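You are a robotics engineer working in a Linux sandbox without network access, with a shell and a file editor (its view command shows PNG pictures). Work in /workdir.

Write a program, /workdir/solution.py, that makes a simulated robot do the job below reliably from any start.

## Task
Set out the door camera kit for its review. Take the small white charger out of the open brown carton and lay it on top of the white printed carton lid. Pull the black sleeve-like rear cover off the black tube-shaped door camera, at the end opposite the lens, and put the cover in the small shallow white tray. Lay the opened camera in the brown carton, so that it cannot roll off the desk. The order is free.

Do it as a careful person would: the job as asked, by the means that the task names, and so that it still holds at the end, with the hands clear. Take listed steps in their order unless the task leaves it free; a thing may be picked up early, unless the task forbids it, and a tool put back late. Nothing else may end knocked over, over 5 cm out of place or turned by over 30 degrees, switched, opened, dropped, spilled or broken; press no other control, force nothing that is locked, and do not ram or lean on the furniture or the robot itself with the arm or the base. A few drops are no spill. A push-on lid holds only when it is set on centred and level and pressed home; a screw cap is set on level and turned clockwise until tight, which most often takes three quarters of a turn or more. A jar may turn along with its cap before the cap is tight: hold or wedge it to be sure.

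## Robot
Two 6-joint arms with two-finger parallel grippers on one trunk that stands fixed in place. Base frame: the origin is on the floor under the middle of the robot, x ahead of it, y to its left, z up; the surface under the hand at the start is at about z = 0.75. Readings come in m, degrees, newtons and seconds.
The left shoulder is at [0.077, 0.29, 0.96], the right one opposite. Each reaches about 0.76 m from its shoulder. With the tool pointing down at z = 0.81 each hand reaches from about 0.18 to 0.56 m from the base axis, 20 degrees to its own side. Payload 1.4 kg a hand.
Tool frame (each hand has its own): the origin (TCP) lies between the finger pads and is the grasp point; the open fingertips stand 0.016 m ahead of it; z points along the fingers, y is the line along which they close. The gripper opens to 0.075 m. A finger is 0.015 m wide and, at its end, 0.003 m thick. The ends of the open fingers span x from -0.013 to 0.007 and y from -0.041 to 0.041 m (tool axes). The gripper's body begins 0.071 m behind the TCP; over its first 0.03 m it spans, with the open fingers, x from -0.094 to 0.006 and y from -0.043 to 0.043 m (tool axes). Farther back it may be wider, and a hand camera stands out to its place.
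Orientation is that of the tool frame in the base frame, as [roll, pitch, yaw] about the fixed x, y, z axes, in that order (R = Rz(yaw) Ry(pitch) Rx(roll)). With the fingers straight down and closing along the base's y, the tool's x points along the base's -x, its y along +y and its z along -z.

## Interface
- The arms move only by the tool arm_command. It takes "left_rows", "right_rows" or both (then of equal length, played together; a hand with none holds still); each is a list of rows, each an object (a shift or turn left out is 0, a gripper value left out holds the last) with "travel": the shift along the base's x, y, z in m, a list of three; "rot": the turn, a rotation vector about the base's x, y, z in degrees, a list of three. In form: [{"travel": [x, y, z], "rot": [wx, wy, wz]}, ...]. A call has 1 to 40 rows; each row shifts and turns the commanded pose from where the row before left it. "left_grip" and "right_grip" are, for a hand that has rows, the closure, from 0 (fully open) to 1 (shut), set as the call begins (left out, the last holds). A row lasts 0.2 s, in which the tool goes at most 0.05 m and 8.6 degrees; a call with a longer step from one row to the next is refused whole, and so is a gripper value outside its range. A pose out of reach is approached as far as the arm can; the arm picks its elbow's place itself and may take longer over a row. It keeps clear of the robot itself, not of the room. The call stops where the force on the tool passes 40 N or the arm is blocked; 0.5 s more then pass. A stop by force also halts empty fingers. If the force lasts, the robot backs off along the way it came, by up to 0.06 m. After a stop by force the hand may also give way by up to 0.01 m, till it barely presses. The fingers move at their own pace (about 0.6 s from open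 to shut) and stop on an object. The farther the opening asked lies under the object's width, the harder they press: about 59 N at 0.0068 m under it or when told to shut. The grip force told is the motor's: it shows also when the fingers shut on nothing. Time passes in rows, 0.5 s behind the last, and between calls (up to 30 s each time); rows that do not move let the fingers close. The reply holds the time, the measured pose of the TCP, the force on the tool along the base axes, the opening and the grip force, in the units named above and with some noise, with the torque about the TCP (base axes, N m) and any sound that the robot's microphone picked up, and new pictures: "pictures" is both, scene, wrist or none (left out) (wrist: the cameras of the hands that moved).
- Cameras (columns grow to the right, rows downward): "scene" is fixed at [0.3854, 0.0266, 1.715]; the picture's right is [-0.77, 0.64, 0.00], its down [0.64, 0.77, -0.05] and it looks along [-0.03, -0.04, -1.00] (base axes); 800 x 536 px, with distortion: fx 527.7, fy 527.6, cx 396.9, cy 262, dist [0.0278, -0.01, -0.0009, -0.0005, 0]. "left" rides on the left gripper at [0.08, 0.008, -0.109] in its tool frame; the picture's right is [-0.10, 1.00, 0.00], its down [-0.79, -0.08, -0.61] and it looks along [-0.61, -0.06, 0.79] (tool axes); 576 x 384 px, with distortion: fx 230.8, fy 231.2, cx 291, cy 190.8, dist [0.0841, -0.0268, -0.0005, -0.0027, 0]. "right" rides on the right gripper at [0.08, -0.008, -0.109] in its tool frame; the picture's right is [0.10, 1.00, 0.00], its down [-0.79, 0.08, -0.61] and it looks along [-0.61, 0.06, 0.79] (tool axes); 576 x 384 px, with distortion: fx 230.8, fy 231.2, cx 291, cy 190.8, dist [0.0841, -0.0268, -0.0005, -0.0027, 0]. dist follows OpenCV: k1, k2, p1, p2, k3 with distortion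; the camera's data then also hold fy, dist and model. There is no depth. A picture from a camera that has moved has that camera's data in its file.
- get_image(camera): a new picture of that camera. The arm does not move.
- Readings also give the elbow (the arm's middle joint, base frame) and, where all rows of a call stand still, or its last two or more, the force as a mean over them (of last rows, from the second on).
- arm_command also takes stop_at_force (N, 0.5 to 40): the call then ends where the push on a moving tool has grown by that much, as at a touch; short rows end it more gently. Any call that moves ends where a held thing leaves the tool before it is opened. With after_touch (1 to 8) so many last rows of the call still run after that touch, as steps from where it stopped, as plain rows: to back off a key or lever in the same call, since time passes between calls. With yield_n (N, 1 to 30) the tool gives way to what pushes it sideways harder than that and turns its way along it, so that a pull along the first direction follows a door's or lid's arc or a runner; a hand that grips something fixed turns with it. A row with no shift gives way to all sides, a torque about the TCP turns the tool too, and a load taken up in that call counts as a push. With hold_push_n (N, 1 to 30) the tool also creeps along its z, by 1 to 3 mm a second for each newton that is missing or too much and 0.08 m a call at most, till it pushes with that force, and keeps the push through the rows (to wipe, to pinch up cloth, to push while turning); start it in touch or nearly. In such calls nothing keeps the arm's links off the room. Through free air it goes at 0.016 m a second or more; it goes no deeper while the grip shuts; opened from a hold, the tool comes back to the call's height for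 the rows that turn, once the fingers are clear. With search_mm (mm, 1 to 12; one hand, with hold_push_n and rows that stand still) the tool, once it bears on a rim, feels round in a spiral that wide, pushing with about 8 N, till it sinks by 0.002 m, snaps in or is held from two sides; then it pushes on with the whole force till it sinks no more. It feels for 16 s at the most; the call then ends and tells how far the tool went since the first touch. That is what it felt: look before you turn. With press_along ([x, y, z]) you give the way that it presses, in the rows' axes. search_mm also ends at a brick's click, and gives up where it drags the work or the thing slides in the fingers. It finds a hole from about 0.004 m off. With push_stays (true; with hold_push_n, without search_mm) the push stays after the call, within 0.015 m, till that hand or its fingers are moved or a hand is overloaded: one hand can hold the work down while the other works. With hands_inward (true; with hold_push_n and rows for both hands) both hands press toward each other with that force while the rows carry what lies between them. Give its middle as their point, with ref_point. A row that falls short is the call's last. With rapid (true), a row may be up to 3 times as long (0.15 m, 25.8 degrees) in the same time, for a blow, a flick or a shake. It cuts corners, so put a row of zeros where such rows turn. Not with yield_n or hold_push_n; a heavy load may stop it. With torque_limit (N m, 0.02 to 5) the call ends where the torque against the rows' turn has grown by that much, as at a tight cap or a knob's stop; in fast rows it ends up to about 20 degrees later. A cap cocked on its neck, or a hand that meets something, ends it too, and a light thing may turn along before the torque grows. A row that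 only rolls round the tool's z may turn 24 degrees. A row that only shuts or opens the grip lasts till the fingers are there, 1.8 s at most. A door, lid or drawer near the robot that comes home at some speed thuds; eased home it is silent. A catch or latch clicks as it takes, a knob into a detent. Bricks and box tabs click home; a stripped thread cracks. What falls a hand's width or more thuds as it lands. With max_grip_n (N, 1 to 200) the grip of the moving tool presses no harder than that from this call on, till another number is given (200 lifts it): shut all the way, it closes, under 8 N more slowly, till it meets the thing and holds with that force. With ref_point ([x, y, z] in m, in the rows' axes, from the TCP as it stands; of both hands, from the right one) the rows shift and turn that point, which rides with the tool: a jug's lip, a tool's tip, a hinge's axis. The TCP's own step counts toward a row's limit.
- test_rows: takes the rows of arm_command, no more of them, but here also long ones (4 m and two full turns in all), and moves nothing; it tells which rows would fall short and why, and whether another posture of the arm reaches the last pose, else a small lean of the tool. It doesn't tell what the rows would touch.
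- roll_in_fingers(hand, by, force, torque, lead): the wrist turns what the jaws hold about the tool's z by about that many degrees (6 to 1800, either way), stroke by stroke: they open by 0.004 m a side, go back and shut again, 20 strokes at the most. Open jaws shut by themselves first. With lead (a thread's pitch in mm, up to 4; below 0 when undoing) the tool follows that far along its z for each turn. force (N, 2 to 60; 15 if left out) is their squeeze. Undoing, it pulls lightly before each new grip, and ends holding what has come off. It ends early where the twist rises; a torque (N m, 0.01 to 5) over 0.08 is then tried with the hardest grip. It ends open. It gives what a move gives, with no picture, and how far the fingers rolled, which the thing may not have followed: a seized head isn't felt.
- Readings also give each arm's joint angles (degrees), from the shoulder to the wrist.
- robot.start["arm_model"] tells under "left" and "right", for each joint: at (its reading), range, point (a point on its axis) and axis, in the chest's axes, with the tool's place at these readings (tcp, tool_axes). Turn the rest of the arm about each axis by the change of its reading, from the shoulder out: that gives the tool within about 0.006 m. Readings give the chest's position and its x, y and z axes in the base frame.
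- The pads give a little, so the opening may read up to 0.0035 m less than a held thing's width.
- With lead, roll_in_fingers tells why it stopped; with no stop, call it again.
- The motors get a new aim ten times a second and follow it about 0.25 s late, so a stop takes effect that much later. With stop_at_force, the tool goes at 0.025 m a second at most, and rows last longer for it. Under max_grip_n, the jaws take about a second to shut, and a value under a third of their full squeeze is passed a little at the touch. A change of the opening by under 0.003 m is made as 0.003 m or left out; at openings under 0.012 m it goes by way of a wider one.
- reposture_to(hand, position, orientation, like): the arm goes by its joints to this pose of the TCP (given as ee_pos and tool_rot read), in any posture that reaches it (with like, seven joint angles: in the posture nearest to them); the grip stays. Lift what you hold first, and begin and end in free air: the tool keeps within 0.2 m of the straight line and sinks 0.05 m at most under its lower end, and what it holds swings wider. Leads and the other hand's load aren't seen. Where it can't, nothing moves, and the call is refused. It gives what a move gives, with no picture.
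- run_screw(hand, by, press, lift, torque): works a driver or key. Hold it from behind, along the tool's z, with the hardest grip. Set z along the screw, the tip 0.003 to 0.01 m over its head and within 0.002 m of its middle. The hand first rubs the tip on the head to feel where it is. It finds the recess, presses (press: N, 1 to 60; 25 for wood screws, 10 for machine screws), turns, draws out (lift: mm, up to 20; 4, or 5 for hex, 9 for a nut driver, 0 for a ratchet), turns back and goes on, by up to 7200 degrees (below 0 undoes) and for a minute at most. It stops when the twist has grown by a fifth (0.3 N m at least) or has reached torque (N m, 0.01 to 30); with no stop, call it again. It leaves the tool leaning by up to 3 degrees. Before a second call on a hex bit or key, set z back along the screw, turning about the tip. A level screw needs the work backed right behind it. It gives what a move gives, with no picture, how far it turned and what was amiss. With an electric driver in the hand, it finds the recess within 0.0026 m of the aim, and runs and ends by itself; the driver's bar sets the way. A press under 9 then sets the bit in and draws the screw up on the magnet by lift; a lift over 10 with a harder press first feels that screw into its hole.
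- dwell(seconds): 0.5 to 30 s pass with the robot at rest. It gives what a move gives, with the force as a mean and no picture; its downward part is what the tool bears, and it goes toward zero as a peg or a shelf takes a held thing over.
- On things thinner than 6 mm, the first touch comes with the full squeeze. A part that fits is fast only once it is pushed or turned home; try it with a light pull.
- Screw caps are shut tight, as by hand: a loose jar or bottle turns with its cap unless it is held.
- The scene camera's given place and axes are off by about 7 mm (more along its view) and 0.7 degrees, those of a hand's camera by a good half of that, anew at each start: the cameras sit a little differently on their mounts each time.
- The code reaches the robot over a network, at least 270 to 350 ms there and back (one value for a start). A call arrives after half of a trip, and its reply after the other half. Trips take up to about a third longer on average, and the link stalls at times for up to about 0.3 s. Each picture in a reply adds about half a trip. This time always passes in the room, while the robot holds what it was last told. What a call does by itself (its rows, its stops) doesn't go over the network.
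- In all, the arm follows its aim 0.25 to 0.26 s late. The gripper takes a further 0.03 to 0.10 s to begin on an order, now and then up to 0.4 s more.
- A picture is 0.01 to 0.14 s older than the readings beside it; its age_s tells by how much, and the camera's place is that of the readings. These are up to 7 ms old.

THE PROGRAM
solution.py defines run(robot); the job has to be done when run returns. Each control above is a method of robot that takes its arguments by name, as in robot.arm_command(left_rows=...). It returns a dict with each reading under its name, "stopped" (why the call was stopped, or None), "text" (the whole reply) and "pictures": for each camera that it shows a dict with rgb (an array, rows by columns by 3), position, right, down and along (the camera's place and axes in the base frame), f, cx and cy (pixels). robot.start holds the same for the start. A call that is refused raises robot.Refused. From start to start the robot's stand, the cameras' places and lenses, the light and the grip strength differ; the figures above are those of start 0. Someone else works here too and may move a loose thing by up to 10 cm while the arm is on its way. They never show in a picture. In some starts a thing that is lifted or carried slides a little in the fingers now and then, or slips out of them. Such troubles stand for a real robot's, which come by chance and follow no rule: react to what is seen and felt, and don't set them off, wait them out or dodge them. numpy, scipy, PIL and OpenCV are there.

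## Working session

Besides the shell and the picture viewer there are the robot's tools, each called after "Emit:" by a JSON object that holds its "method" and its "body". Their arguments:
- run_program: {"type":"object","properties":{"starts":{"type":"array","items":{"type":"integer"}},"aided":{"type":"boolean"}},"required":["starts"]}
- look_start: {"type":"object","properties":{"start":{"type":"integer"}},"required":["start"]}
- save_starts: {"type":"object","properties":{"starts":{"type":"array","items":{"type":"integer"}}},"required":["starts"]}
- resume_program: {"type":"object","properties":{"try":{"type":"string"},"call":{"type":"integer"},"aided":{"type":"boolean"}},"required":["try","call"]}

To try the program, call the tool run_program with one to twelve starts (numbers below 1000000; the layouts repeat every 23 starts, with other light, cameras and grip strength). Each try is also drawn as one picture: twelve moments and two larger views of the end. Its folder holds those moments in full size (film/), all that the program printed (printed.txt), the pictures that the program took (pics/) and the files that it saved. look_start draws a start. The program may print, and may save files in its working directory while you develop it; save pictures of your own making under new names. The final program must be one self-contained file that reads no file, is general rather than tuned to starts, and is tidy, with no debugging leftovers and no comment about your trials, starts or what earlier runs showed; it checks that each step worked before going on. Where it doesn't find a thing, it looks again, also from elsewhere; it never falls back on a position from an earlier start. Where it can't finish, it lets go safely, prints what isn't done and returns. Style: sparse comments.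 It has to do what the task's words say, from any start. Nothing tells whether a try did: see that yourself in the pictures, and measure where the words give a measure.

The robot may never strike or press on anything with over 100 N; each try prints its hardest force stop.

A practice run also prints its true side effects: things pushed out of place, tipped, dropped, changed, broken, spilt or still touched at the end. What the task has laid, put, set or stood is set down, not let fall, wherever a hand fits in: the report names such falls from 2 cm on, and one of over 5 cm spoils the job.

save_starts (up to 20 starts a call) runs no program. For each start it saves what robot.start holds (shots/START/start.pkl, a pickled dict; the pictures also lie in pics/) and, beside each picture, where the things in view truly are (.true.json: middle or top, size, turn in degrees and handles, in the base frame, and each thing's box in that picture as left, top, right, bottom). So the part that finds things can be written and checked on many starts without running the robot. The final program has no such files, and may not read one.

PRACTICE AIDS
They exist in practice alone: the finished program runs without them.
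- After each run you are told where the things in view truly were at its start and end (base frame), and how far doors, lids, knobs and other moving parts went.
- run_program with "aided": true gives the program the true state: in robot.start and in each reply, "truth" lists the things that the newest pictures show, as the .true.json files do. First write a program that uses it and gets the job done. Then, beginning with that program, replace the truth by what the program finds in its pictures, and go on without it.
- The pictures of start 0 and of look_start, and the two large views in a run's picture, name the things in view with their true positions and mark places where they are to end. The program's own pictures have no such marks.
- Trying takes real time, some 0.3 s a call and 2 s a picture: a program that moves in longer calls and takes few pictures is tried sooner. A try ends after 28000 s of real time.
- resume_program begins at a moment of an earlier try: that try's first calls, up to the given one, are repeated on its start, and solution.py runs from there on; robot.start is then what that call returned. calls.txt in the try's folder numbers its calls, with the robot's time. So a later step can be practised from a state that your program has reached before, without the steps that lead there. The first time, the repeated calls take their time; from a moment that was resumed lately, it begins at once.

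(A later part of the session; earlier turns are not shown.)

```bash
cd /workdir; cat src/b_vision.py
```

```text
# ---------------------------------------------------------------- pictures

# How red, green and blue change, in proportion, from outside an edge to its inside;
# the fourth number tells how much the opposite change counts.
BLACK = np.array([-2.2, -0.6, 1.0, -1])
WHITE = np.array([-3.0, 0.5, 4.0, -1])
GREY = np.array([-4.0, 0.0, 4.0, -1])
DARK = np.array([-0.8, -0.8, -0.8, -1])
TEAL = np.array([-2.5, 1.0, 0.5, -1])
BROWN = np.array([1.5, -1.0, -1.8, -1])
METAL = np.array([-0.8, -0.8, -0.8, 1])
CARD = np.array([-1.3, -1.3, -1.3, 0.5])
DARK_IN = {None: BLACK, "carton": GREY, "lid": DARK, "tray": DARK}
PALE = ("lid", "tray", "charger")
PATCHES = {"carton": (BROWN, 0.08), "lid": (WHITE, 0.09), "tray": (WHITE, 0.06), "charger": (WHITE, 0.04),
           "camera": (BLACK, 0.055), "opened camera": (BLACK, 0.05), "cover": (BLACK, 0.035)}
STRIPE = (-0.064, 0.064, -0.042, -0.023, 0.022)
PRINTED_RING = (-0.040, 0.011, 0.022)
CARTON_QUARTERS = [(x, y, 0) for x in (-0.025, 0.025) for y in (-0.016, 0.016)]
NEARBY = 0.04
FAR_SPREAD = (0.01, 0.01, 0.001, 0.01, 0.01, 8)
NEAR_SPREAD = (0.015, 0.015, 0.008, 3, 3, 8)
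FAR_SCORE = {"lid": 0.62, "carton": 0.46, "tray": 0.58, "charger": 0.66, "camera": 0.55, "opened camera": 0.5, "cover": 0.55}
NEAR_SCORE = {**FAR_SCORE, "camera": 0.58, "opened camera": 0.67, "cover": 0.72}


class View:
    def __init__(self, picture, shift=0.0):
        u, _, vt = np.linalg.svd(np.c_[picture["right"], picture["down"], picture["along"]])
        self.camera = Pose(np.array(picture["position"]) + shift, u @ vt)
        self.focal = np.array([picture["f"], picture.get("fy", picture["f"])])
        self.centre = np.array([picture["cx"], picture["cy"]])
        self.lens = picture.get("dist", np.zeros(5))
        rgb = cv2.GaussianBlur(picture["rgb"].astype(np.float32), (0, 0), 0.7) + 8
        self.pixels = np.dstack([rgb, np.ones(rgb.shape[:2], np.float32)])

    def project(self, points):
        local = (points - self.camera.p) @ self.camera.R
        depth = np.maximum(local[..., 2], np.maximum(np.hypot(local[..., 0], local[..., 1]) / 1.9, 1e-3))
        x, y = local[..., 0] / depth, local[..., 1] / depth
        k1, k2, p1, p2, k3 = self.lens
        r = x * x + y * y
        gain = 1 + r * (k1 + r * (k2 + r * k3))
        return np.stack([x * gain + 2 * p1 * x * y + p2 * (r + 2 * x * x),
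                         y * gain + 2 * p2 * x * y + p1 * (r + 2 * y * y)], -1) * self.focal + self.centre

    def sample(self, pixels):
        """Colours at a grid of places in the picture, and whether it shows them."""
        values = cv2.remap(self.pixels, pixels.astype(np.float32), None, cv2.INTER_LINEAR, borderValue=(8, 8, 8, 0))
        return values[..., :3], values[..., 3] > 0.99

    def hide(self, points, margin=3):
        hull = cv2.convexHull(np.round(self.project(points)).astype(np.int32))
        shown = self.pixels[..., 3].copy()
        cv2.fillConvexPoly(shown, hull, 0)
        cv2.polylines(shown, [hull], True, 0, 2 * margin)
        self.pixels[..., 3] = shown

    def pixel_size(self, point):
        return norm(point - self.camera.p) / self.focal[0]


def across(tangents):
    return tangents[:, ::-1] * [1, -1] / np.maximum(np.linalg.norm(tangents, axis=1, keepdims=True), 1e-12)


def silhouette(parts, eye, spacing, screens=()):
    """Points and tangents along the outline of convex parts, anticlockwise, where no screen meets it."""
    axis = np.vstack(parts).mean(0) - eye
    basis = turn(heading_of(axis), 0, -math.degrees(math.asin(axis[2] / norm(axis))))[:, [2, 1, 0]]

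    def flat(points):
        local = (points - eye) @ basis
        return local[:, :2] / local[:, 2:] * norm(axis)

    rings = []
    for part in [*parts, *screens]:
        ring = part[cv2.convexHull(flat(part).astype(np.float32), returnPoints=False).ravel()]
        rings.append(np.vstack([ring, ring[:1]]))
    flats = [flat(ring) for ring in rings]
    sides = [np.diff(corners, axis=0) for corners in flats]
    points, tangents = [], []
    for k, ring in enumerate(rings[:len(parts)]):
        lengths = np.linalg.norm(sides[k], axis=1)
        ends = np.cumsum(lengths)
        places = np.arange(spacing / 2, ends[-1], spacing)
        side = np.searchsorted(ends, places)
        along = np.diff(ring, axis=0)[side] / lengths[side, None]
        on_ring = ring[side + 1] - along * (ends[side] - places)[:, None]
        free, on_flat = np.ones(len(side), bool), flat(on_ring)
        for other in set(range(len(rings))) - {k}:
            normals = across(sides[other])
            free &= (on_flat @ normals.T - (flats[other][1:] * normals).sum(1)).max(1) > (1e-4 if other < k else -1e-4)
        points.append(on_ring[free])
        tangents.append(along[free])
    return np.vstack(points), np.vstack(tangents)


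def border(x0, x1, y0, y1, z, spacing):
    """Points and tangents along a level rectangle, anticlockwise from above."""
    xs, ys = (np.linspace(a, b, 2 * math.ceil((b - a) / spacing) + 1)[1::2] for a, b in ((x0, x1), (y0, y1)))
    points = [(x, y, z) for y in (y0, y1) for x in xs] + [(x, y, z) for x in (x0, x1) for y in ys]
    return np.array(points), np.repeat([[1, 0, 0], [-1, 0, 0], [0, -1, 0], [0, 1, 0]], [len(xs)] * 2 + [len(ys)] * 2, 0)


def rim(name, inset, z, spacing):
    x, y = BOXES[name][0] / 2 - inset, BOXES[name][1] / 2 - inset
    return border(-x, x, -y, y, z, spacing)


def seen_over_rim(points, eye, margin):
    """Which points in the carton's frame its walls leave in sight."""
    x, y, z = BOXES["carton"]
    through = points + (eye - points) * np.maximum(z - points[:, 2:], 0) / np.maximum(eye[2] - points[:, 2:], 1e-3)
    return (points[:, 2] > z) | (np.abs(through[:, :2]) < [x / 2 - margin, y / 2 - margin]).all(1)


def edges(name, box=None, box_pose=None):
    """The model of a thing on the desk or in a box: it gives its edges' points, tangents and colours."""
    def model(pose, eye, spacing):
        local = pose.inv(eye)
        if name == "carton":
            points, tangents = rim(name, 0.002, 0.002, spacing)
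            seen = seen_over_rim(points, local, 0.004)
            outline, along = silhouette(SHAPES[name], local, spacing)
            walls = outline[:, 2] < BOXES[name][2] - 0.001
            groups = [(*rim(name, 0.001, BOXES[name][2], spacing), CARD), (points[seen], tangents[seen], DARK),
                      (outline[walls], along[walls], CARD)]
        elif name == "tray":
            groups = [(*rim(name, 0, BOXES[name][2], spacing), WHITE)]
        elif name == "lid":
            groups = [(*silhouette(SHAPES[name], local, spacing), WHITE), (*border(*STRIPE, spacing), TEAL)]
        elif "camera" in name:
            ring, *body = SHAPES[name]
            groups = [(*silhouette(body, local, spacing, [ring]), DARK_IN[box])]
            if local[0] - LENS[0, 0] < -0.35 * norm(local - LENS[0]):
                groups += [(*silhouette([LENS], local, spacing), DARK), (*silhouette([ring], local, spacing), METAL),
                           (*silhouette([body[2][:24]], local, spacing, [ring, *body[:2]]), DARK)]
            else:
                groups.append((*silhouette([ring], local, spacing, body), GREY))
        else:
            groups = [(*silhouette(SHAPES[name], local, spacing), WHITE if name in PALE else DARK_IN[box])]
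        points, tangents = pose(np.vstack([g[0] for g in groups])), np.vstack([g[1] for g in groups]) @ pose.R.T
        colours = np.vstack([np.tile(g[2], (len(g[0]), 1)) for g in groups])
        seen = seen_over_rim(box_pose.inv(points), box_pose.inv(eye), 0.008) if box == "carton" else np.ones(len(points), bool)
        return (points[seen], tangents[seen], colours[seen]) if seen.sum() > 0.3 * len(seen) else (points, tangents, colours)
    return model


def rear_end(pose, eye, spacing):
    """The model of the cover seen end-on: a dark disc round a darker hole."""
    outlines = [silhouette([lathe((0.018, radius))], pose.inv(eye), radius / 6) for radius in (0.0155, 0.0069)]
    points, tangents = map(np.vstack, zip(*outlines))
    return pose(points), tangents @ pose.R.T, np.tile(DARK, (len(points), 1))


def fingertips(opening):
    def model(pose, eye, spacing):
        outlines = [silhouette([finger], pose.inv(eye), 0.0015) for finger in fingers(opening, 3)]
        points, tangents = map(np.vstack, zip(*outlines))
        near = points[:, 2] > FINGER[2][0] + 0.0005
        return pose(points[near]), tangents[near] @ pose.R.T, np.tile(DARK, (near.sum(), 1))
    return model


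def response(change, colours):
    """How well changes of colour across edges agree with what is expected there."""
    colours = colours.astype(np.float32)
    signed = np.einsum("ijk,ik->ij", change, colours[:, :3])
    return np.maximum(signed, -colours[:, 3:] * signed)


def fit(view, model, pose, spread, reach):
    """Moves a pose until the model's edges lie on the picture's; returns the share of them that do, and it.

    spread tells how far the pose may shift along, and turn about, the base axes.
    """
    size = view.pixel_size(pose.p)
    stiffness = np.r_[spread[:3], np.radians(spread[3:])] ** -2.0
    amounts, share, now = np.zeros(6), 0.0, pose
    for width in [*np.geomspace(max(reach / size, 2.5), 2.5, 6), 2.5, 2.5]:
        points, tangents, colours = model(now, view.camera.p, max(0.002, 2 * size))
        if len(points) < 8:
            return 0.0, pose
        at, rows = view.project(points), np.arange(len(points))
        normals = -across(view.project(points + 1e-4 * tangents) - at)
        steps = np.arange(-math.ceil(width) - 2, math.ceil(width) + 2.1, 0.5)
        rgb, shown = view.sample(at[:, None] + steps[:, None] * normals[:, None])
        steps, shown = steps[2:-2], shown[:, :-4] & shown[:, 4:]
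        strength = response((rgb[:, :-4] - rgb[:, 4:]) / rgb.mean(1, keepdims=True), colours) * shown
        peaks = (strength[:, 1:-1] >= np.maximum(strength[:, :-2], strength[:, 2:])) & shown[:, :-2] & shown[:, 2:]
        merit = np.tanh(np.maximum(strength[:, 1:-1], 0) / 0.8) * peaks * np.exp(-(steps[1:-1] / width) ** 2)
        best = merit.argmax(1)
        a, b, c = (strength[rows, best + k] for k in range(3))
        offsets = steps[best + 1] + 0.25 * np.clip((c - a) / np.maximum(2 * b - a - c, 1e-6), -1, 1)
        trust = np.tanh(np.maximum(b, 0) / 0.25) * peaks[rows, best]
        axes = np.eye(3)[:, None]
        motions = np.concatenate([axes + 0 * points, np.cross(axes, points - now.p)])
        slopes = ((view.project(points + 1e-4 * motions) - at) * normals).sum(2).T / 1e-4
        step = np.zeros(6)
        for _ in range(4):
            weights = 0.3 * trust / (1 + ((offsets - slopes @ step) / (0.5 * width)) ** 2) ** 2
            step = np.linalg.solve(slopes.T * weights @ slopes + np.diag(stiffness),
                                   slopes.T * weights @ offsets - amounts * stiffness)
        amounts += step
        now = Pose(pose.p + amounts[:3], spin(amounts[3:]) @ pose.R)
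        agreement = trust * np.exp(-((offsets - slopes @ step) / max(1.2, 0.0012 / size)) ** 2)
        share = agreement.sum() / max(shown[:, len(steps) // 2].sum(), 0.6 * len(at))
    return share, now


def plane_map(view, plane, cell, count):
    """The logarithms of the colours on a square of a plane, and where the picture shows it."""
    grid = np.arange(-count, count + 1) * cell
    rgb, shown = view.sample(view.project(plane(np.stack(np.broadcast_arrays(grid[:, None], grid, 0.0), -1))))
    return np.log(cv2.GaussianBlur(rgb, (0, 0), 0.7)), shown


def scan(view, model, poses, plane, radius, step=0.004):
    """Slides each pose about along a plane; returns the best score and place of each."""
    cell, count, pad = 0.002, round(radius / 0.002), 55
    logs, shown = plane_map(view, plane, cell, count + pad)
    stride, logs, shown = [len(logs), 1], logs.reshape(-1, 3), shown.ravel()
    shifts = np.array(list(itertools.product(range(-count, count + 1, round(step / cell)), repeat=2)))
    starts = (shifts + count + pad) @ stride
    eye, found = plane.inv(view.camera.p), []

    def on_plane(points):
        rays = plane.inv(points) - eye
        return eye[:2] - rays[:, :2] * eye[2] / rays[:, 2:]

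    for pose in poses if shown[starts].any() else []:
        points, tangents, colours = model(pose, view.camera.p, 0.007)
        at = on_plane(points)
        normals = across(on_plane(points + 1e-4 * tangents) - at)
        inner, outer = (np.clip(np.round((at + side * normals) / cell), -pad, pad).astype(int) @ stride
                        for side in (-step, step))
        inner, outer = inner[:, None] + starts, outer[:, None] + starts
        seen = shown[inner] & shown[outer]
        votes = np.tanh(response(logs.take(inner, 0) - logs.take(outer, 0), colours) / 0.6) * seen
        scores = votes.sum(0) / np.maximum(seen.sum(0), 0.7 * len(at) + 1e-6)
        found.append((scores.max(), pose + plane.R[:, :2] @ shifts[scores.argmax()] * cell))
    return found


def patches(view, name, centre, radius, count=10):
    """Places on the desk whose colour stands out from their surroundings as the thing's does."""
    colour, size = PATCHES[name]
    cell, half = 0.003, round(radius / 0.003) + 20
    logs, shown = plane_map(view, Pose([*centre[:2], DESK + 0.015]), cell, half)
    logs[~shown] = np.median(logs[shown], 0) if shown.any() else 0
    blobs = cv2.GaussianBlur(logs @ colour[:3].astype(np.float32), (0, 0), size / cell / 4)
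    ring = [np.roll(blobs, np.round(size / cell * turn(h)[:2, 0]).astype(int), (0, 1)) for h in range(0, 360, 30)]
    contrast = (blobs - np.sort(ring, 0)[-3]) * shown
    peaks = np.argwhere((contrast == cv2.dilate(contrast, np.ones((15, 15)))) & (contrast > 0.1))
    peaks = sorted((p for p in peaks if np.abs(p - half).max() * cell < radius), key=lambda p: -contrast[tuple(p)])
    return [centre[:2] + (p - half) * cell for p in peaks[:count]]


def overlap(view, name, pose, box, world):
    """How well the patch of the thing's colour in the picture covers its shape and no more."""
    def painted(parts):
        mask = np.zeros(view.pixels.shape[:2], np.uint8)
        for part in parts:
            cv2.fillConvexPoly(mask, cv2.convexHull(np.round(view.project(part) * 8).astype(np.int32)), 1, shift=3)
        return mask

    def carton_face(at, z):
        return painted([at(rim("carton", 0.002, z, 0.005)[0])])

    top = BOXES["carton"][2]
    shape = carton_face(pose, 0) & carton_face(pose, top) if name == "carton" else painted(map(pose, SHAPES[name]))
    shown = (view.pixels[..., 3] > 0) & (carton_face(world[box], top) > 0 if box == "carton" else True)
    gap = cv2.distanceTransform(1 - shape, cv2.DIST_L2, 3) * view.pixel_size(pose.p)
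    inner, outer = (np.log(view.pixels[part & shown, :3]) for part in (gap == 0, (gap > 0.002) & (gap < 0.014)))
    if min(len(inner), len(outer)) < 20:
        return 0.0
    red, _, blue = np.median(inner, 0)
    darker = np.median(outer[:, 0]) - np.percentile(inner[:, 0], 80 if name == "tray" else 50)
    if name == "carton":
        toned = red - blue > 0.3
    else:
        toned = -0.7 < red - blue < 0.5 and (darker < (-0.5 if box == "carton" else 0.3)) == (name in PALE)
    if not toned:
        return -0.5
    colour = DARK if name == "carton" else WHITE if name in PALE else DARK_IN[box]
    inner, outer = inner @ colour[:3], outer @ colour[:3]
    between = (np.median(inner) + np.median(outer)) / 2
    return (inner > between).mean() - (outer > between).mean()


def postures(name, box, world):
    """All the ways in which a thing can rest."""
    half, full = np.arange(0, 180, 7.5), np.arange(0, 360, 7.5)
    if name in BOXES:
        return [turn(h) for h in (full if name == "lid" else half)]
    if name == "cover":
        return [turn(h) for h in half[::2]] + [turn(0, 0, 90)]
    if name == "charger":
        leaning = [turn(world[box].heading + h, 0, LEAN) for h in (0, 90, 180, 270)] if box == "carton" else []
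        return leaning + [turn(h) @ R for h in full[::2] for R in (turn(), turn(0, 90))] + [turn(h, 0, -90) for h in half[::2]]
    return [turn(h, 0, -3) for h in full] + [turn(0, 0, 90)]


def possible(name, pose, box, world):
    if name in BOXES:
        return True
    if box_under(pose.p, world) != box:
        return False
    if box == "carton" and name == "charger" and 0.5 < -pose.R[2, 0] < 0.97:
        return not within(pose([-0.032, 0, 0]), box, world[box], 0.02)
    if box == "carton":
        return within(pose(np.vstack(SHAPES[name])), box, world[box], -0.002).all()
    if box == "lid" and (name == "cover" or standing(pose)):
        return norm((pose.p - world[box](PRINTED_RING))[:2]) > 0.03
    return True


def candidates(view, name, world, box, centre, radius, heights=(0,)):
    """Rough places of a thing around a centre, in a box or on the desk."""
    found = []
    for floor in floor_of(box, world) + np.array(heights):
        poses = [resting(name, centre, R, floor) for R in postures(name, box, world)]
        plane = Pose([*centre[:2], floor + (BOXES[name][2] if name in BOXES else 0.017)])
        found += scan(view, edges(name, box, world.get(box)), poses, plane, radius)
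    return sorted([(score, pose, box) for score, pose in found if possible(name, pose, box, world)], key=lambda f: -f[0])


def alike(a, b, shift, degrees):
    return norm(a.p - b.p) < shift and norm(angle_between(a.R, b.R)) < degrees


def best_fit(view, name, world, rough, spread):
    """Fits the likeliest of the rough places; returns the best one's score and pose."""
    def favour(pose):
        return 0.06 * (name in world and name not in BOXES and alike(pose, world[name], 0.035, 25))

    best, tried = (0.0, None), []
    for score, pose, box in sorted(rough, key=lambda f: -f[0] - 2 * favour(f[1])):
        if len(tried) < 8 and not any(alike(pose, other, 0.012, 12) for other in tried):
            tried.append(pose)
            share, pose = fit(view, edges(name, box, world.get(box)), pose, spread, 0.007)
            score = (score + share + overlap(view, name, pose, box, world)) / 3 + favour(pose)
            best = max(best, (score, pose), key=lambda f: f[0])
    return best


def search(view, name, world, centre, radius, ruled_out=()):
    """The pose of a thing within a radius of a centre, on the desk or in a box; None if it isn't seen."""
    from_afar, wide = view.camera.p[2] > DESK + 0.5, radius > NEARBY
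    spread, heights, least = (FAR_SPREAD, (0,), FAR_SCORE) if from_afar else (NEAR_SPREAD, (-0.012, 0, 0.012), NEAR_SCORE)

    def best_round(spots):
        rough = [f for spot in spots for f in candidates(view, name, world, None, spot, NEARBY, heights)[:max(4, 30 // len(spots))]]
        for box in BOXES if name not in BOXES else ():
            if box in world and norm((world[box].p - centre)[:2]) < radius + 0.04 and (name != "charger" or box == "carton"):
                parts, size = (world[box](CARTON_QUARTERS), 0.03) if box == "carton" else ([world[box].p], 0.06)
                rough += [f for part in parts for f in candidates(view, name, world, box, part, size)]
        rough = [f for f in rough if all(norm((f[1].p - place)[:2]) > 0.03 for place in ruled_out)]
        return best_fit(view, name, world, rough, spread)

    score, pose = best_round([centre, *(patches(view, name, centre, radius) if wide else [])])
    if name in BOXES and pose and norm((pose.p - centre)[:2]) > 0.02:
        score, pose = max((score, pose), best_round([pose.p]), key=lambda f: f[0])
    return pose if score > (least[name] if wide else max(least[name], FAR_SCORE[name] + 0.15)) else None


def track(view, name, model, pose, radius, leniency=0.0):
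    """Finds a thing again that is known to lie near a pose; None if it doesn't."""
    ray = view.camera.p - pose.p
    square = turn(heading_of(ray), 0, -math.degrees(math.asin(ray[2] / norm(ray))))[:, [1, 2, 0]]
    starts = [pose * Pose([x, 0, 0]) for x in (np.arange(-0.032, 0.033, 0.004) if name == "carton" else [0])]
    for step in (0.002, 0.004):
        rough = []
        for middle in pose.p + np.outer((-0.01, 0, 0.01), square[:, 2]):
            poses = [Pose(middle, turn(h) @ pose.R) for h in (-8, 0, 8)]
            rough += scan(view, model, poses, Pose(middle, square), radius, step)
        starts += [start for _, start in sorted(rough, key=lambda f: -f[0])[:3]]
    share, seen = max((fit(view, model, start, NEAR_SPREAD, 0.007) for start in starts), key=lambda f: f[0])
    return seen if share + leniency > (0.56 if "camera" in name or name == "carton" else 0.7) else None


def lid_top(view, pose):
    logs, shown = plane_map(view, pose * Pose([0, 0, BOXES["lid"][2]]), 0.002, 31)
    return cv2.GaussianBlur(logs.mean(2), (0, 0), 1.0)[:, 11:-11], shown[:, 11:-11]


def lying_on_lid(view, pose, bare):
    """Where something pale lies on the lid, by what has changed since it was seen bare."""
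    top, shown = lid_top(view, pose)
    shown = cv2.erode((shown & bare[1]).astype(np.uint8), np.ones((7, 7))) > 0
    if shown.mean() < 0.6:
        return None
    change = (top - bare[0] - np.median((top - bare[0])[shown])) * shown
    change -= cv2.GaussianBlur(change, (0, 0), 12)
    if not 0.045 < (np.abs(change) > 0.18).mean() < 0.4:
        return None
    x, y = (np.argwhere(change > 0.1).mean(0) - [31, 20]) * 0.002
    return pose * Pose([x, y, FLOORS["lid"] + 0.011])
```

```bash
cd /workdir; cat src/c_motion.py
```

```text
# ---------------------------------------------------------------- reach and room

JOINT_RANGE = np.array([[-148, 173], [-88, 118], [20, 175], [-88, 88], [2, 178], [-118, 118]])
FULL_OPENING = 0.075
PAD = np.array([-0.004, 0, 0.003])
GRIPPER = block(-0.094, 0.007, 0.09, -0.1, -0.06)
HAND_CAMERA = block(0.072, 0.104, 0.045, -0.135, -0.1)
FINGER_POINTS = np.array([(x, y, z) for z in np.arange(0.016, -0.06, -0.008)
                          for back, thick in [[np.interp(-z, [-s[0] for s in FINGER], [s[k] for s in FINGER]) for k in (1, 3)]]
                          for x in np.linspace(back, 0.007, 4) for y in (0, thick)])
# Ways for the open fingers to stand round a thing: spare opening, shift to one side, cost.
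STRADDLES = [(0.03, 0, 0), (0.018, 0, 3), (0.018, -0.006, 5), (0.018, 0.006, 5)]
TOO_HARD = 30


def hold(name, pose):
    """The place by which a thing is taken: the camera by its waist or, if it stands, by the lens ring."""
    return pose([{"charger": -0.014, "cover": 0}.get(name, -0.036 if standing(pose) else -0.018), 0, 0])


class Load:
    """A thing between the fingers, which centre it and turn it square to themselves."""

    def __init__(self, name, pose, hand_pose):
        grip = hand_pose.inv * pose
        axis = max((1, 2), key=lambda k: abs(grip.R[1, k]))
        square = spin(np.cross(grip.R[:, axis] * np.sign(grip.R[1, axis]), [0, 1, 0]))
        self.name, self.source, self.grip = name, pose.p, Pose(grip.p * [1, 0, 1], square @ grip.R)
        self.tries = 0
        self.width = {"charger": 0.0375 if axis == 1 else 0.0215, "cover": 0.0302}.get(name, 0.030 if standing(pose) else 0.0235)

    @property
    def points(self):
        return self.grip(POINTS[self.name])

    @property
    def tilt(self):
        """How far the fingers lean toward the thing's rear end when it is level."""
        return math.degrees(math.atan2(self.grip.R[2, 0], -self.grip.R[0, 0]))


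def shoulder(hand):
    return np.array([0.06, 0.3 * SIDE[hand], 0.96])


def bearing(hand, point):
    return heading_of(point - shoulder(hand))


def joint_angles(hand, pose):
    """The angles of the six joints for a pose of the tool; the elbow's goes out of range where the arm is too short."""
    upper, fore = 0.264, 0.2522
    wrist = pose([-0.044, 0, -0.1663]) - shoulder(hand)
    azimuth = heading_of(wrist)
    m = turn(-azimuth) @ pose.R
    pitch = math.atan2(-m[2, 2], m[0, 2])
    out = math.hypot(wrist[0], wrist[1]) - 0.02 - 0.074 * math.cos(pitch)
    high = wrist[2] + 0.074 * math.sin(pitch)
    c = (out * out + high * high - upper ** 2 - fore ** 2) / (2 * upper * fore)
    bend = math.acos(np.clip(c, -1, 1)) - max(0, c - 1)
    lift = math.atan2(out, high) - math.atan2(fore * math.sin(bend), upper + fore * math.cos(bend))
    return np.degrees([0, lift, bend, pitch - lift - bend, math.asin(np.clip(m[1, 2], -1, 1)),
                       math.atan2(m[1, 0], m[1, 1])]) + [-SIDE[hand] * azimuth, 0, 13.8, 76.2, 90, 0]


def reach_margin(hand, pose):
    """Degrees left to the nearest joint limit; below 0 if out of reach."""
    q = joint_angles(hand, pose)
    return min((q - JOINT_RANGE[:, 0]).min(), (JOINT_RANGE[:, 1] - q).min())


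def within_reach(hand, pose):
    """The pose, drawn in toward the shoulder where that brings it within reach of a bent arm."""
    nearer = (pose - d * turn(bearing(hand, pose.p))[:, 0] for d in np.arange(0, 0.4, 0.005))
    return next((each for each in nearer if reach_margin(hand, each) > 3 and joint_angles(hand, each)[2] > 38), pose)


def hand_points(opening):
    return np.vstack([(FINGER_POINTS + [0, opening / 2, 0]) * [1, side, 1] for side in (-1, 1)] + [GRIPPER, HAND_CAMERA])


def obstacles(world, box=None):
    """Upright slabs (pose, half sizes, top) for the known things; the box to be reached into is hollow."""
    slabs = []
    for name, pose in world.items():
        frame = Pose(pose.p, turn(pose.heading))
        points = frame.inv(pose(POINTS[name]))
        low, high = points.min(0), points.max(0)
        middle, (x, y, _), top = Pose(frame((low + high) / 2), frame.R), (high - low) / 2, pose.p[2] + high[2]
        if name == box != "lid":
            for side in (-1, 1):
                slabs.append((middle * Pose([side * (x + 0.008), 0, 0]), (0.01, y), top))
                slabs.append((middle * Pose([0, side * (y + 0.008), 0]), (x, 0.01), top))
        else:
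            slabs.append((middle, (x, y), top))
    return slabs


def gaps(points, slabs):
    least = np.ones(len(points))
    for frame, half, top in slabs:
        beyond = np.c_[np.abs((points - frame.p) @ frame.R[:, :2]) - half, points[:, 2] - top]
        least = np.minimum(least, np.linalg.norm(np.maximum(beyond, 0), axis=1) + np.minimum(beyond.max(1), 0))
    return least


def strain(hand, pose, opening, slabs, desk):
    """What speaks against a pose of the tool: joints near their limits, a stretched arm, other things near."""
    margin = min(reach_margin(hand, pose), reach_margin(hand, pose + 0.04 * UP))
    if margin < 0:
        return math.inf
    local = hand_points(opening)
    points = pose(local)
    room = np.minimum(gaps(points, slabs), points[:, 2] - desk)
    lacking = (0.15 * np.linalg.norm(local, axis=1) - room).max()
    stretch = min(max(0, 50 - joint_angles(hand, pose)[2]) / 6, 3)
    return (max(0, 22 - margin) / 8) ** 2 + stretch ** 2 + (max(0, lacking) / 0.004) ** 2 + np.clip(-room.min() / 0.001, 0, 5)


def cheapest(options, further_cost, limit):
    """The best of (cost, option) pairs, with a further cost that is reckoned only where it matters."""
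    best = (limit, None)
    for cost, option in sorted(options, key=lambda o: o[0]):
        if cost >= min(best[0], TOO_HARD):
            break
        best = min(best, (cost + further_cost(option), option), key=lambda o: o[0])
    return best


def viewpoint(hand, point, heading):
    """A pose from which the hand's camera sees a place on the desk well clear of the fingers."""
    options = []
    for tilt, roll in itertools.product(range(10, 50, 5), range(-20, 21, 5)):
        R = tool(heading, tilt, roll)
        pose = Pose([point[0], point[1], DESK + 0.02] - R @ [0.015, 0, 0.135], R)
        options.append(((tilt / 20) ** 2 + (roll / 12) ** 2 + (max(0, 16 - reach_margin(hand, pose)) / 6) ** 2, pose))
    return min(options, key=lambda o: o[0])[1]


def can_pull(hand, load, margin=0):
    """Whether the camera is held so that both hands stay clear of the desk while the cover is pulled."""
    return hand == "left" and load.name == "camera" and 15 + margin < load.tilt < 48 - margin and load.tries < 4


def set_down(hand, load, world, box, spot, heading, span):
    """Cost and pose of the tool for laying a load on a spot, its heading within a span of the given one."""
    floor, options = floor_of(box, world), []
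    slabs = obstacles(world, box)
    sides = [slab for slab in slabs if slab[2] > floor + 0.001]
    fair_lean = 6 if box == "carton" else 12 if "camera" in load.name else 24
    for swing, tilt, roll in itertools.product(range(-180, 180, 15), range(-12, 61, 4), (0, -8, 8, -16, 16, -26, 26)):
        if abs(wrap(heading + swing - bearing(hand, spot))) < 115:
            R = tool(heading + swing, tilt, roll)
            axis = R @ load.grip.R[:, 0]
            lean = math.degrees(math.asin(min(1, abs(axis[2]))))
            off = abs(wrap(heading_of(axis) - heading))
            off = off if load.name == "camera" else min(off, 180 - off)
            cost = (lean / fair_lean) ** 2 + (off / span) ** 2
            if load.name == "cover":
                cost = min(cost, 4 + ((90 - lean) / 6) ** 2)
            options.append((cost + (roll / (12 if load.name == "charger" else 20)) ** 2, R))

    def placed(R):
        # A leaning thing tips back from its lower end when it is let go.
        axis, lengthwise = R @ load.grip.R[:, 0], POINTS[load.name][:, 0]
        thing = resting(load.name, spot - 0.022 * axis[2] * axis, R @ load.grip.R, floor)
        return thing * Pose([-(lengthwise.min() + lengthwise.max()) / 2, 0, 0]) * load.grip.inv

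    def further_cost(R):
        pose = placed(R)
        cost = strain(hand, pose, load.width + 0.01, slabs, floor - FLOORS.get(box, 0))
        return cost if cost > TOO_HARD else cost + (max(0, 0.008 - gaps(pose(load.points), sides).min()) / 0.003) ** 2

    cost, R = cheapest(options, further_cost, TOO_HARD)
    if R is None:
        return cost, None
    pose = placed(R)
    return cost, pose + (floor - pose(load.points)[:, 2].min()) * UP


def set_down_in_goal(hand, load, world):
    box = GOALS[load.name]
    span = {"carton": 15, "tray": 40, "lid": 100}[box]
    return set_down(hand, load, world, box, world[box].p, world[box].heading, span)


def set_down_on_desk(hand, load, world):
    """Lays a load on the bare desk between the boxes, turned for the hand that takes it next."""
    corners = np.array([load.source, *(world[box].p for box in BOXES if box in world)])
    shares = np.array(list(itertools.product(range(6), repeat=len(corners)))[1:])
    spots = np.unique(np.round(shares @ corners / shares.sum(1, keepdims=True) / 0.025) * [0.025, 0.025, 0], axis=0) + DESK * UP
    reach = np.max([np.linalg.norm(spots - shoulder(each), axis=1) for each in HANDS], 0)
    crowding = np.maximum(0, 0.075 - gaps(spots, obstacles(world)))
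    taker = "right" if load.name == "cover" else "left"
    for spot in spots[np.argsort(reach + 4 * crowding)[:25]]:
        _, pose = set_down(hand, load, world, None, spot, bearing(taker, spot), 50)
        if pose:
            return pose
    return None


def over_carton(points, world, margin):
    return "carton" in world and within(points, "carton", world["carton"], -margin).any()


def choose_grasp(hand, name, world):
    """Cost and (pose of the tool, opening) of the best grasp, with an eye to where the thing goes next."""
    pose, others = world[name], {other: at for other, at in world.items() if other != name}
    box, floor = box_under(pose.p, world), pose(POINTS[name])[:, 2].min()
    slabs = obstacles(others, box)
    if name == "charger":
        headings = heading_of(min(pose.R.T[1:], key=lambda axis: abs(axis[2]))) + np.array([-90, 90])
    else:
        headings = np.arange(0, 360, 30) if standing(pose) else pose.heading + np.array([0, 180])
    rolls, slides, options = (0, -6, 6, -13, 13, -22, 22), (0, -0.004, 0.004) if name == "charger" else (0,), []
    for heading, tilt, roll, slide, (room, aside, risk) in itertools.product(headings, range(-10, 71, 5), rolls, slides, STRADDLES):
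        if abs(wrap(heading - bearing(hand, pose.p))) < 120:
            R = tool(heading, tilt, roll)
            grasp = Pose(hold(name, pose) + turn(heading) @ [slide, aside, 0] - R @ PAD, R)
            opening = Load(name, pose, grasp).width + room
            if box != "carton" and over_carton(grasp([[0, side * opening / 2, FINGER[0][0]] for side in (-1, 1)]), world, 0.003):
                continue
            rise = max(0, floor + 0.004 - grasp(hand_points(opening)[:-16])[:, 2].min())
            wish = (tilt - (-5 if standing(pose) else 30)) / 9 if "camera" in name else tilt / 30
            cost = wish ** 2 + (rise / 0.006) ** 2 + (roll / (8 if name == "charger" else 18)) ** 2 + risk
            cost += (slide / 0.012) ** 2 + strain(hand, grasp + rise * UP, opening, slabs, floor - FLOORS.get(box, 0))
            options.append((cost, (grasp + rise * UP, opening)))
    onward = {}

    def further_cost(option):
        load = Load(name, pose, option[0])
        key = round(load.tilt)
        if key not in onward:
            if can_pull(hand, load, 4):
                load.name, others_left = "opened camera", {each: at for each, at in others.items() if each in BOXES}
            else:
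                others_left = others
            onward[key] = set_down_in_goal(hand, load, others_left)[0] if load.name in GOALS else TOO_HARD
        return min(onward[key], 15)

    return cheapest(options, further_cost, 2 * TOO_HARD)


def choose_drag(hand, name, world):
    """Pose in which shut fingers press on a thing, or None, and the shift that draws it into the clear."""
    points, box = world[name](POINTS[name]), box_under(world[name].p, world)
    slabs = obstacles({other: at for other, at in world.items() if other != name}, box)
    spot = np.r_[hold(name, world[name])[:2], points[:, 2].max() - 0.013]
    shift = max((0.03 * turn(h)[:, 0] for h in range(0, 360, 15)),
                key=lambda s: min(gaps(points + s, slabs).min(), 0.04) - 0.1 * norm(spot + s - shoulder(hand)))
    options = []
    for swing, tilt, roll in itertools.product(range(-90, 91, 15), range(0, 61, 10), (0, -12, 12)):
        R = tool(bearing(hand, spot) + swing, tilt, roll)
        pose = Pose(spot - 0.2 * shift - R @ [0.002, 0, FINGER[0][0]], R)
        options.append(((tilt / 20) ** 2 + (roll / 12) ** 2 + strain(hand, pose, 0, slabs, DESK - 0.01), pose))
    return cheapest(options, lambda pose: strain(hand, pose + shift, 0, slabs, DESK - 0.01), TOO_HARD)[1], shift


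# ---------------------------------------------------------------- the arms

CARRYING_HEIGHT = DESK + 0.085
CLEAR_OF_CARTON = DESK + 0.115
PASSING_HEIGHT = DESK + 0.12


class Arms:
    def __init__(self, robot, world):
        self.robot, self.reading, self.world = robot, robot.start, world
        self.aim = {hand: self.pose(hand) for hand in HANDS}
        self.held = {}
        self.mount_error = {hand: self.calibrate(hand) for hand in HANDS}

    def pose(self, hand):
        R = Rotation.from_euler("xyz", self.reading[hand + "_tool_rot"], degrees=True).as_matrix()
        return Pose(self.reading[hand + "_ee_pos"], R)

    def opening(self, hand):
        return self.reading[hand + "_opening"]

    def calibrate(self, hand):
        """How far from their given place the hand's camera sees the fingertips."""
        pose, view = self.pose(hand), View(self.reading["pictures"][hand])
        share, seen = fit(view, fingertips(self.opening(hand)), pose, [0.006] * 3 + [0.01] * 3, 0.012)
        return pose.inv(seen.p) if share > 0.5 else np.zeros(3)

    def view(self, camera):
        if camera == "scene":
            return View(self.robot.get_image(camera="scene")["pictures"]["scene"])
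        self.play({camera: [self.aim[camera]]}, pictures="wrist")
        pose = self.pose(camera)
        view = View(self.reading["pictures"][camera], -pose.R @ self.mount_error[camera])
        for part in [*fingers(self.opening(camera)), GRIPPER * [1, 1.5, 1]]:
            view.hide(pose(part))
        if camera in self.held:
            load = self.held[camera]
            view.hide(pose(load.grip(np.vstack(SHAPES[load.name]))), 5)
        return view

    def play(self, paths, **options):
        """Runs lists of poses, one row each, and checks that nothing was met or lost."""
        count = max(map(len, paths.values()))
        for first in range(0, count, 40):
            rows = {hand + "_rows": [] for hand in paths}
            for (hand, path), k in itertools.product(paths.items(), range(first, min(count, first + 40))):
                pose, before = path[min(k, len(path) - 1)], self.aim[hand]
                rows[hand + "_rows"].append({"travel": (pose.p - before.p).tolist(),
                                             "rot": angle_between(pose.R, before.R).tolist()})
                self.aim[hand] = pose
            try:
                self.reading = self.robot.arm_command(**rows, **options)
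                stopped = self.reading["stopped"]
            except self.robot.Refused as refusal:
                stopped = str(refusal)
            short = [hand for hand in paths if stopped or f"{hand} hand out of reach" in self.reading["text"]]
            self.aim.update({hand: self.pose(hand) for hand in short})
            lost = [hand for hand in self.held if self.opening(hand) < 0.012]
            if lost:
                raise Retry(" and ".join(f"the {self.held.pop(hand).name} slipped out" for hand in lost))
            if stopped:
                raise Retry(f"the arm was stopped: {stopped}")
            if short:
                return

    @staticmethod
    def line(start, goal, step=0.015):
        twist = angle_between(goal.R, start.R)
        count = max(1, math.ceil(norm(goal.p - start.p) / step), math.ceil(norm(twist) / 8.2))
        return [Pose(start.p + t * (goal.p - start.p), spin(np.radians(t * twist)) @ start.R)
                for t in np.arange(1, count + 1) / count]

    def raised(self, hand, pose):
        points, height = hand_points(self.opening(hand)), PASSING_HEIGHT
        if hand in self.held:
            points = np.vstack([points, self.held[hand].points])
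            height = CLEAR_OF_CARTON if over_carton(pose.p, self.world, 0.045) else CARRYING_HEIGHT
        return pose + max(0, height - pose(points)[:, 2].min()) * UP

    def route(self, hand, goal):
        """Up, across and down, turning the tool the way round that the wrist allows."""
        def angles(pose):
            h, roll, dip = Rotation.from_matrix(pose.R * [-1, 1, -1]).as_euler("ZXY", degrees=True)
            return np.array([bearing(hand, pose.p) + wrap(h - bearing(hand, pose.p)), -dip, roll])

        start = self.pose(hand)
        a, b = angles(start), angles(goal)
        count = max(1, math.ceil(norm(goal.p - start.p) / 0.03), math.ceil(np.abs(b - a).sum() / 8))
        across_top = [within_reach(hand, self.raised(hand, Pose(start.p + t * (goal.p - start.p), tool(*(a + t * (b - a))))))
                      for t in np.linspace(0, 1, count + 1)]
        path = [*self.line(self.aim[hand], start), *self.line(start, start + min(0.045, across_top[0].p[2] - start.p[2]) * UP)]
        path += self.line(path[-1], across_top[0])
        for pose in [*across_top, across_top[-1]]:
            path += self.line(path[-1], pose, 0.04)
        return path + self.line(path[-1], within_reach(hand, goal))

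    def travel(self, hand, goal, opening=None):
        options = {} if opening is None else {hand + "_grip": max(0, 1 - opening / FULL_OPENING)}
        for _ in range(2):
            path = self.route(hand, goal)
            self.play({hand: path}, **options)
            if norm(self.pose(hand).p - path[-1].p) < 0.025:
                return
            self.aim[hand] = self.pose(hand)
        raise Retry(f"the {hand} hand did not get where it was sent")

    def shift(self, hand, by, step=0.015):
        self.play({hand: self.line(self.aim[hand], self.aim[hand] + by, step)})

    def settle(self, hand, goal, tries=1):
        """Corrects the aim until the soft joints have brought the tool to the goal; returns what is left."""
        for _ in range(tries):
            now, aim = self.pose(hand), self.aim[hand]
            if norm(goal.p - now.p) < 0.002 and norm(angle_between(goal.R, now.R)) < 2 or norm(aim.p - now.p) > 0.035:
                break
            self.play({hand: self.line(aim, Pose(aim.p + goal.p - now.p, goal.R @ now.R.T @ aim.R), 0.008)})
        return norm(goal.p - self.pose(hand).p)

    def sink(self, hand, goal):
        """Lowers open fingers to a goal; tells whether nothing was in their way."""
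        self.settle(hand, goal + 0.01 * UP)
        return self.settle(hand, goal) < 0.014 and self.settle(hand, goal, tries=2) < 0.008

    def jaws(self, hand, opening):
        self.play({hand: [self.aim[hand]] * 3}, **{hand + "_grip": max(0, 1 - opening / FULL_OPENING)})

    def grip(self, hand, load):
        """Shuts the fingers, and keeps them shut only on something as wide as the load."""
        before = self.opening(hand)
        self.jaws(hand, 0)
        width = self.opening(hand)
        if not -0.0032 < width - load.width < (0.0032 if "camera" in load.name else 0.001):
            self.jaws(hand, before)
            raise Retry(f"the fingers shut to {width * 1000:.0f} mm, which is not the {load.name}")
        self.held[hand] = load

    def release(self, hand):
        self.jaws(hand, self.held.pop(hand).width + 0.012)

    def stand_by(self, *hands):
        """Takes empty hands out of the scene camera's way, and loaded ones back over the desk."""
        paths = {}
        for hand in hands or HANDS:
            if hand in self.held:
                goal = Pose([0.40, -0.25 if hand == "right" else 0.06, 0.86], tool(-40 * SIDE[hand], 35))
            else:
                goal = Pose([0.24, 0.50 * SIDE[hand], 0.98], tool(45 * SIDE[hand], 10))
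            if norm(self.pose(hand).p - goal.p) > 0.035:
                paths[hand] = self.route(hand, goal)
        if paths:
            self.play(paths)
```

```bash
cd /workdir; sed -n 1,330p src/d_job.py
```

```text
# ---------------------------------------------------------------- the job

MIDDLE = np.array([0.5, 0.0, DESK])
LOOKOUTS = [np.array([x, y, DESK]) for x, y in ((0.45, 0), (0.55, 0.2), (0.6, -0.15), (0.33, -0.18), (0.35, 0.18), (0.45, -0.35))]
PULLING_POSE = Pose([0.46, -0.06, 0.85], turn(-100, 18, -14))
NEEDS = {"charger": ("lid",), "camera": ("carton", "tray"), "opened camera": ("carton",), "cover": ("tray",)}


class Job:
    def __init__(self, robot):
        self.world = {}
        self.arms = Arms(robot, self.world)
        self.things = ["charger", "camera"]
        self.tries = dict.fromkeys(NEEDS, 0)
        self.ruled_out = {name: [] for name in SHAPES}
        self.seen_in = {}
        self.bare_lid = None

    def undone(self):
        return [name for name in self.things
                if name not in self.world or box_under(self.world[name].p, self.world) != GOALS.get(name, "")]

    # ---- looking

    def note(self, name, pose):
        """Takes down a new place; what lies in a box has gone along with it."""
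        if name in BOXES and name in self.world:
            old = self.world[name]
            if name != "lid" and abs(wrap(pose.heading - old.heading)) > 90:
                pose = Pose(pose.p, turn(180) @ pose.R)
            for thing in self.things:
                if thing in self.world and within(self.world[thing].p, name, old):
                    self.world[thing] = pose * old.inv * self.world[thing]
        self.world[name] = pose

    def find(self, view, name, centre, radius):
        """Looks where a thing was last, then farther round a centre."""
        world, pose = self.world, None
        taken = [] if name in BOXES else [world[other].p for other in self.things if other != name and other in world]
        if name in world:
            pose = search(view, name, world, world[name].p, NEARBY, self.ruled_out[name] + taken)
        if not pose and name == "charger" and self.bare_lid and self.seen_in.get("lid") is view:
            pose = lying_on_lid(view, world["lid"], self.bare_lid)
        pose = pose or search(view, name, world, centre, radius, self.ruled_out[name] + taken)
        self.seen_in[name] = pose and view
        return pose

    def inspect(self, hand, name, centre, heading=None):
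        """Looks for a thing from above with a hand's camera, again if it has moved; tells whether it is found."""
        self.arms.stand_by(OTHER[hand])
        for _ in range(3):
            self.arms.travel(hand, viewpoint(hand, centre, bearing(hand, centre) if heading is None else heading))
            view, wrist = self.arms.view(hand), Pose(self.arms.pose(hand).p)
            boxes = [box for box in BOXES if box != name and box in self.world
                     and gaps(centre[None], obstacles({box: self.world[box]})) < 0.06]
            for each in [*boxes, name]:
                pose = self.find(view, each, centre, 0.15)
                if pose and each in BOXES:
                    # Boxes stand level, so their seeming lean is that of the soft wrist.
                    level = wrist * Pose([0, 0, 0], turn(pose.heading) @ pose.R.T) * wrist.inv
                    view.camera, pose = level * view.camera, level * pose
                if pose:
                    self.note(each, pose)
            if not pose or norm((pose.p - centre)[:2]) < 0.04:
                return bool(pose)
            centre = pose.p
        return False

    def confirm(self, hand, name, heading=None):
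        place = self.world[name].p
        if not self.inspect(hand, name, place, heading):
            self.ruled_out[name].append(place)
            del self.world[name]
            raise Retry(f"the {name} is not where it was thought to be")

    def survey(self, names):
        """Finds things with the scene camera, and those that it misses with the hands' cameras."""
        self.arms.stand_by()
        view = self.arms.view("scene")
        for name in names:
            centre, radius = (self.world[name].p, 0.15) if name in BOXES and name in self.world else (MIDDLE, 0.45)
            pose = self.find(view, name, centre, radius)
            if pose:
                self.note(name, pose)
            elif not self.hunt(name):
                print(f"The {name} is nowhere to be seen.")
                self.world.pop(name, None)
                self.ruled_out[name].clear()
            if pose and name == "lid" and not self.bare_lid:
                self.bare_lid = lid_top(view, pose)

    def hunt(self, name):
        hands = [hand for hand in HANDS if hand not in self.arms.held] or HANDS
        spots = [self.world[name].p, *LOOKOUTS] if name in self.world else LOOKOUTS
        return any(self.inspect(min(hands, key=lambda hand: norm(spot - shoulder(hand))), name, spot) for spot in spots)

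    def follow(self, hand, name, grasp, radius):
        """Looks at the thing about to be taken, and moves the grasp along with it."""
        old, box = self.world[name], box_under(self.world[name].p, self.world)
        leniency = 0.05 * min(self.tries[name] - 1, 5)
        new = track(self.arms.view(hand), name, edges(name, box, self.world.get(box)), old, radius, leniency)
        if not new or not alike(new, old, 0.05, 12):
            raise Retry(f"the {name} does not lie under the hand as expected")
        self.world[name] = new
        return Pose(hold(name, new), turn(angle_between(new.R, old.R)[2])) * (grasp - hold(name, old))

    # ---- handling

    def plan_grasp(self, name):
        """Looks at a thing from several sides until two looks agree; returns the hand, its pose and its opening."""
        for swing in (0, 40, -40):
            choices = {hand: choose_grasp(hand, name, self.world) for hand in HANDS}
            known = self.world[name]
            hand = min(HANDS, key=lambda hand: (choices[hand][0], norm(known.p - shoulder(hand))))
            _, choice = choices[hand]
            self.confirm(hand, name, facing(choice[0]) if choice and not swing else bearing(hand, known.p) + swing)
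            _, choice = choose_grasp(hand, name, self.world)
            if choice and (swing < 0 or alike(known, self.world[name], 0.04, 20)):
                return hand, *choice
        if box_under(self.world[name].p, self.world) is None:
            self.draw_clear(hand, name)
        raise Retry(f"the fingers had no room round the {name}")

    def draw_clear(self, hand, name):
        """Drags a thing away from what hems it in, with the fingertips on top of it."""
        arms, (touch, shift) = self.arms, choose_drag(hand, name, self.world)
        if touch:
            arms.travel(hand, touch + 0.06 * UP, 0.06)
            arms.settle(hand, touch + 0.06 * UP)
            touch = self.follow(hand, name, touch, 0.035)
            arms.jaws(hand, 0)
            arms.settle(hand, touch + 0.06 * UP)
            if arms.settle(hand, touch + 0.022 * UP, tries=2) < 0.008:
                arms.shift(hand, -0.022 * UP, 0.006)
                arms.shift(hand, shift, 0.004)

    def pick(self, name):
        arms = self.arms
        hand, grasp, opening = self.plan_grasp(name)
        arms.travel(hand, grasp + 0.055 * UP, opening)
        for height, radius in ((0.055, 0.035), (0.022, 0.012)):
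            arms.settle(hand, grasp + height * UP)
            grasp = self.follow(hand, name, grasp, radius)
        if not arms.sink(hand, grasp):
            grasp = grasp * Pose(grasp.inv(hold(name, self.world[name])) * [0, 1, 0])
            arms.play({hand: arms.line(arms.aim[hand], grasp + 0.022 * UP)})
            arms.jaws(hand, Load(name, self.world[name], grasp).width + 0.007)
            if not arms.sink(hand, grasp):
                raise Retry(f"the fingers did not get round the {name}")
        arms.grip(hand, Load(name, self.world[name], Pose(arms.pose(hand).p, grasp.R)))
        del self.world[name]

    def take_cover(self):
        """Holds the camera out and grips its cover from behind; returns the cover's pose."""
        arms, camera = self.arms, self.arms.held["left"]
        arms.travel("left", PULLING_POSE * camera.grip.inv)
        arms.settle("left", PULLING_POSE * camera.grip.inv)
        cover = arms.pose("left") * camera.grip * Pose([COVER_AT, 0, 0])
        grip, back = Pose([0.009, 0, -0.002], tool(180, 98 - camera.tilt)), cover.R[:, 0]
        arms.travel("right", cover * grip + 0.055 * back, 0.064)
        try:
            for gap, radius in ((0.055, 0.064), (0.025, 0.02)):
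                arms.settle("right", cover * grip + gap * back)
                seen = track(arms.view("right"), "camera", rear_end, cover, radius)
                if not seen:
                    raise Retry("the cover is not in sight")
                cover = cover + seen([0.018, 0, 0]) - cover([0.018, 0, 0])
            arms.settle("right", cover * grip + 0.01 * back)
            arms.settle("right", cover * grip, tries=2)
            arms.grip("right", Load("cover", cover, arms.pose("right")))
        except Retry:
            arms.shift("right", 0.06 * back)
            raise
        return cover

    def pull_cover(self):
        arms, held, camera = self.arms, self.arms.held, self.arms.held["left"]
        cover = self.take_cover()
        back, before = cover.R[:, 0], arms.pose("right").p - arms.pose("left").p
        try:
            arms.shift("right", 0.085 * back, 0.005)
        except Retry as trouble:
            print(f"While pulling, {trouble}.")
        drawn = (arms.pose("right").p - arms.pose("left").p - before) @ back
        if "pop" in arms.reading.get("heard", "") or len(held) == 2 and drawn > 0.03:
            camera.name, camera.tries = "opened camera", 0
            self.things[1:] = ["opened camera", "cover"]
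            return
        if list(held) == ["right"]:
            held["right"].name, held["right"].grip = "camera", held["right"].grip * Pose([-COVER_AT, 0, 0])
        else:
            held.pop("right", None)
            arms.jaws("right", 0.064)
            arms.shift("right", 0.06 * back)
        raise Retry("the cover did not come off")

    def hover(self, hand, pose):
        self.arms.stand_by(OTHER[hand])
        self.arms.travel(hand, pose + 0.055 * UP)
        self.arms.settle(hand, pose + 0.055 * UP)

    def line_up(self, hand, box):
        """Brings a load over its box; returns the tool's pose for laying it, or None if this hand cannot."""
        load = self.arms.held[hand]
        _, pose = set_down_in_goal(hand, load, self.world)
        for _ in range(2):
            self.confirm(hand, box, pose and facing(pose))
            _, pose = set_down_in_goal(hand, load, self.world)
            if not pose:
                break
            self.hover(hand, pose)
            seen = track(self.arms.view(hand), box, edges(box), self.world[box], 0.03)
            if seen:
                return pose + seen.p - self.world[box].p
        return pose

    def lay(self, hand, pose):
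        """Lowers a load until it bears, and lets go."""
        arms, load = self.arms, self.arms.held[hand]
        for height in (0.055, 0.025, 0.01, -0.003, -0.009, -0.015):
            arms.settle(hand, pose + height * UP)
            above = arms.pose(hand).p[2] - pose.p[2]
            if height < 0 and above > height + 0.003:
                break
        if above > 0.018 + 0.002 * min(load.tries, 7):
            raise Retry(f"the {load.name} did not come down")
        arms.release(hand)
        thing = pose * load.grip
        self.world[load.name] = resting(load.name, thing.p, turn(thing.heading), pose(load.points)[:, 2].min())

    def put_down(self, hand, box):
        """Lays a load in a box, or on the desk where this hand cannot, and sees that it lies there."""
        load, pose = self.arms.held[hand], None
        if box and (box not in self.world or load.tries > 3):
            self.survey([box])
        if box in self.world:
            pose = self.line_up(hand, box)
        if not pose:
            pose = set_down_on_desk(hand, load, self.world)
            if not pose:
                raise Retry(f"there is no room for the {load.name}")
            self.tries[load.name] += 2
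            self.hover(hand, pose)
        self.lay(hand, pose)
        if not self.inspect(hand, load.name, self.world[load.name].p, facing(pose)):
            raise Retry(f"the {load.name} is not seen where it was laid")

    def step(self):
        """Does what the desk calls for next; tells whether there was anything to do."""
        if self.arms.held:
            hand = min(self.arms.held)
            load = self.arms.held[hand]
            load.tries += 1
            if can_pull(hand, load):
                self.pull_cover()
            else:
                self.put_down(hand, GOALS.get(load.name) if load.tries < 7 else None)
            return True
        self.survey([*BOXES, *self.things])
        names = [name for name in self.undone() if self.tries[name] < 12]
        if not names:
            return False
        name = min(names, key=lambda name: self.tries[name] // 3)
        missing = [each for each in (name, *NEEDS[name]) if each not in self.world]
        self.tries[name] += 3 if missing else 1
        if missing:
            raise Retry(f"the {missing[0]} was not found")
        self.pick(name)
        return True

    def finish(self):
        """Sets down whatever is still held, clears the hands and tells what is not done."""
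        for hand in HANDS * 3:
            if hand in self.arms.held:
                with contextlib.suppress(Retry):
                    self.put_down(hand, None)
        with contextlib.suppress(Retry):
            self.arms.stand_by()
        for name in self.undone():
            print("Not done:", f"the {name} is not in or on the {GOALS[name]}." if name in GOALS else "the camera is not opened.")


def run(robot):
    job = Job(robot)
    for _ in range(60):
        try:
            if not job.step():
                break
        except Retry as trouble:
            print(f"Looking again: {trouble}.")
    job.finish()
```

```bash
cd /workdir; sed -n '331,$p' src/d_job.py
```

```text
(no output)
```

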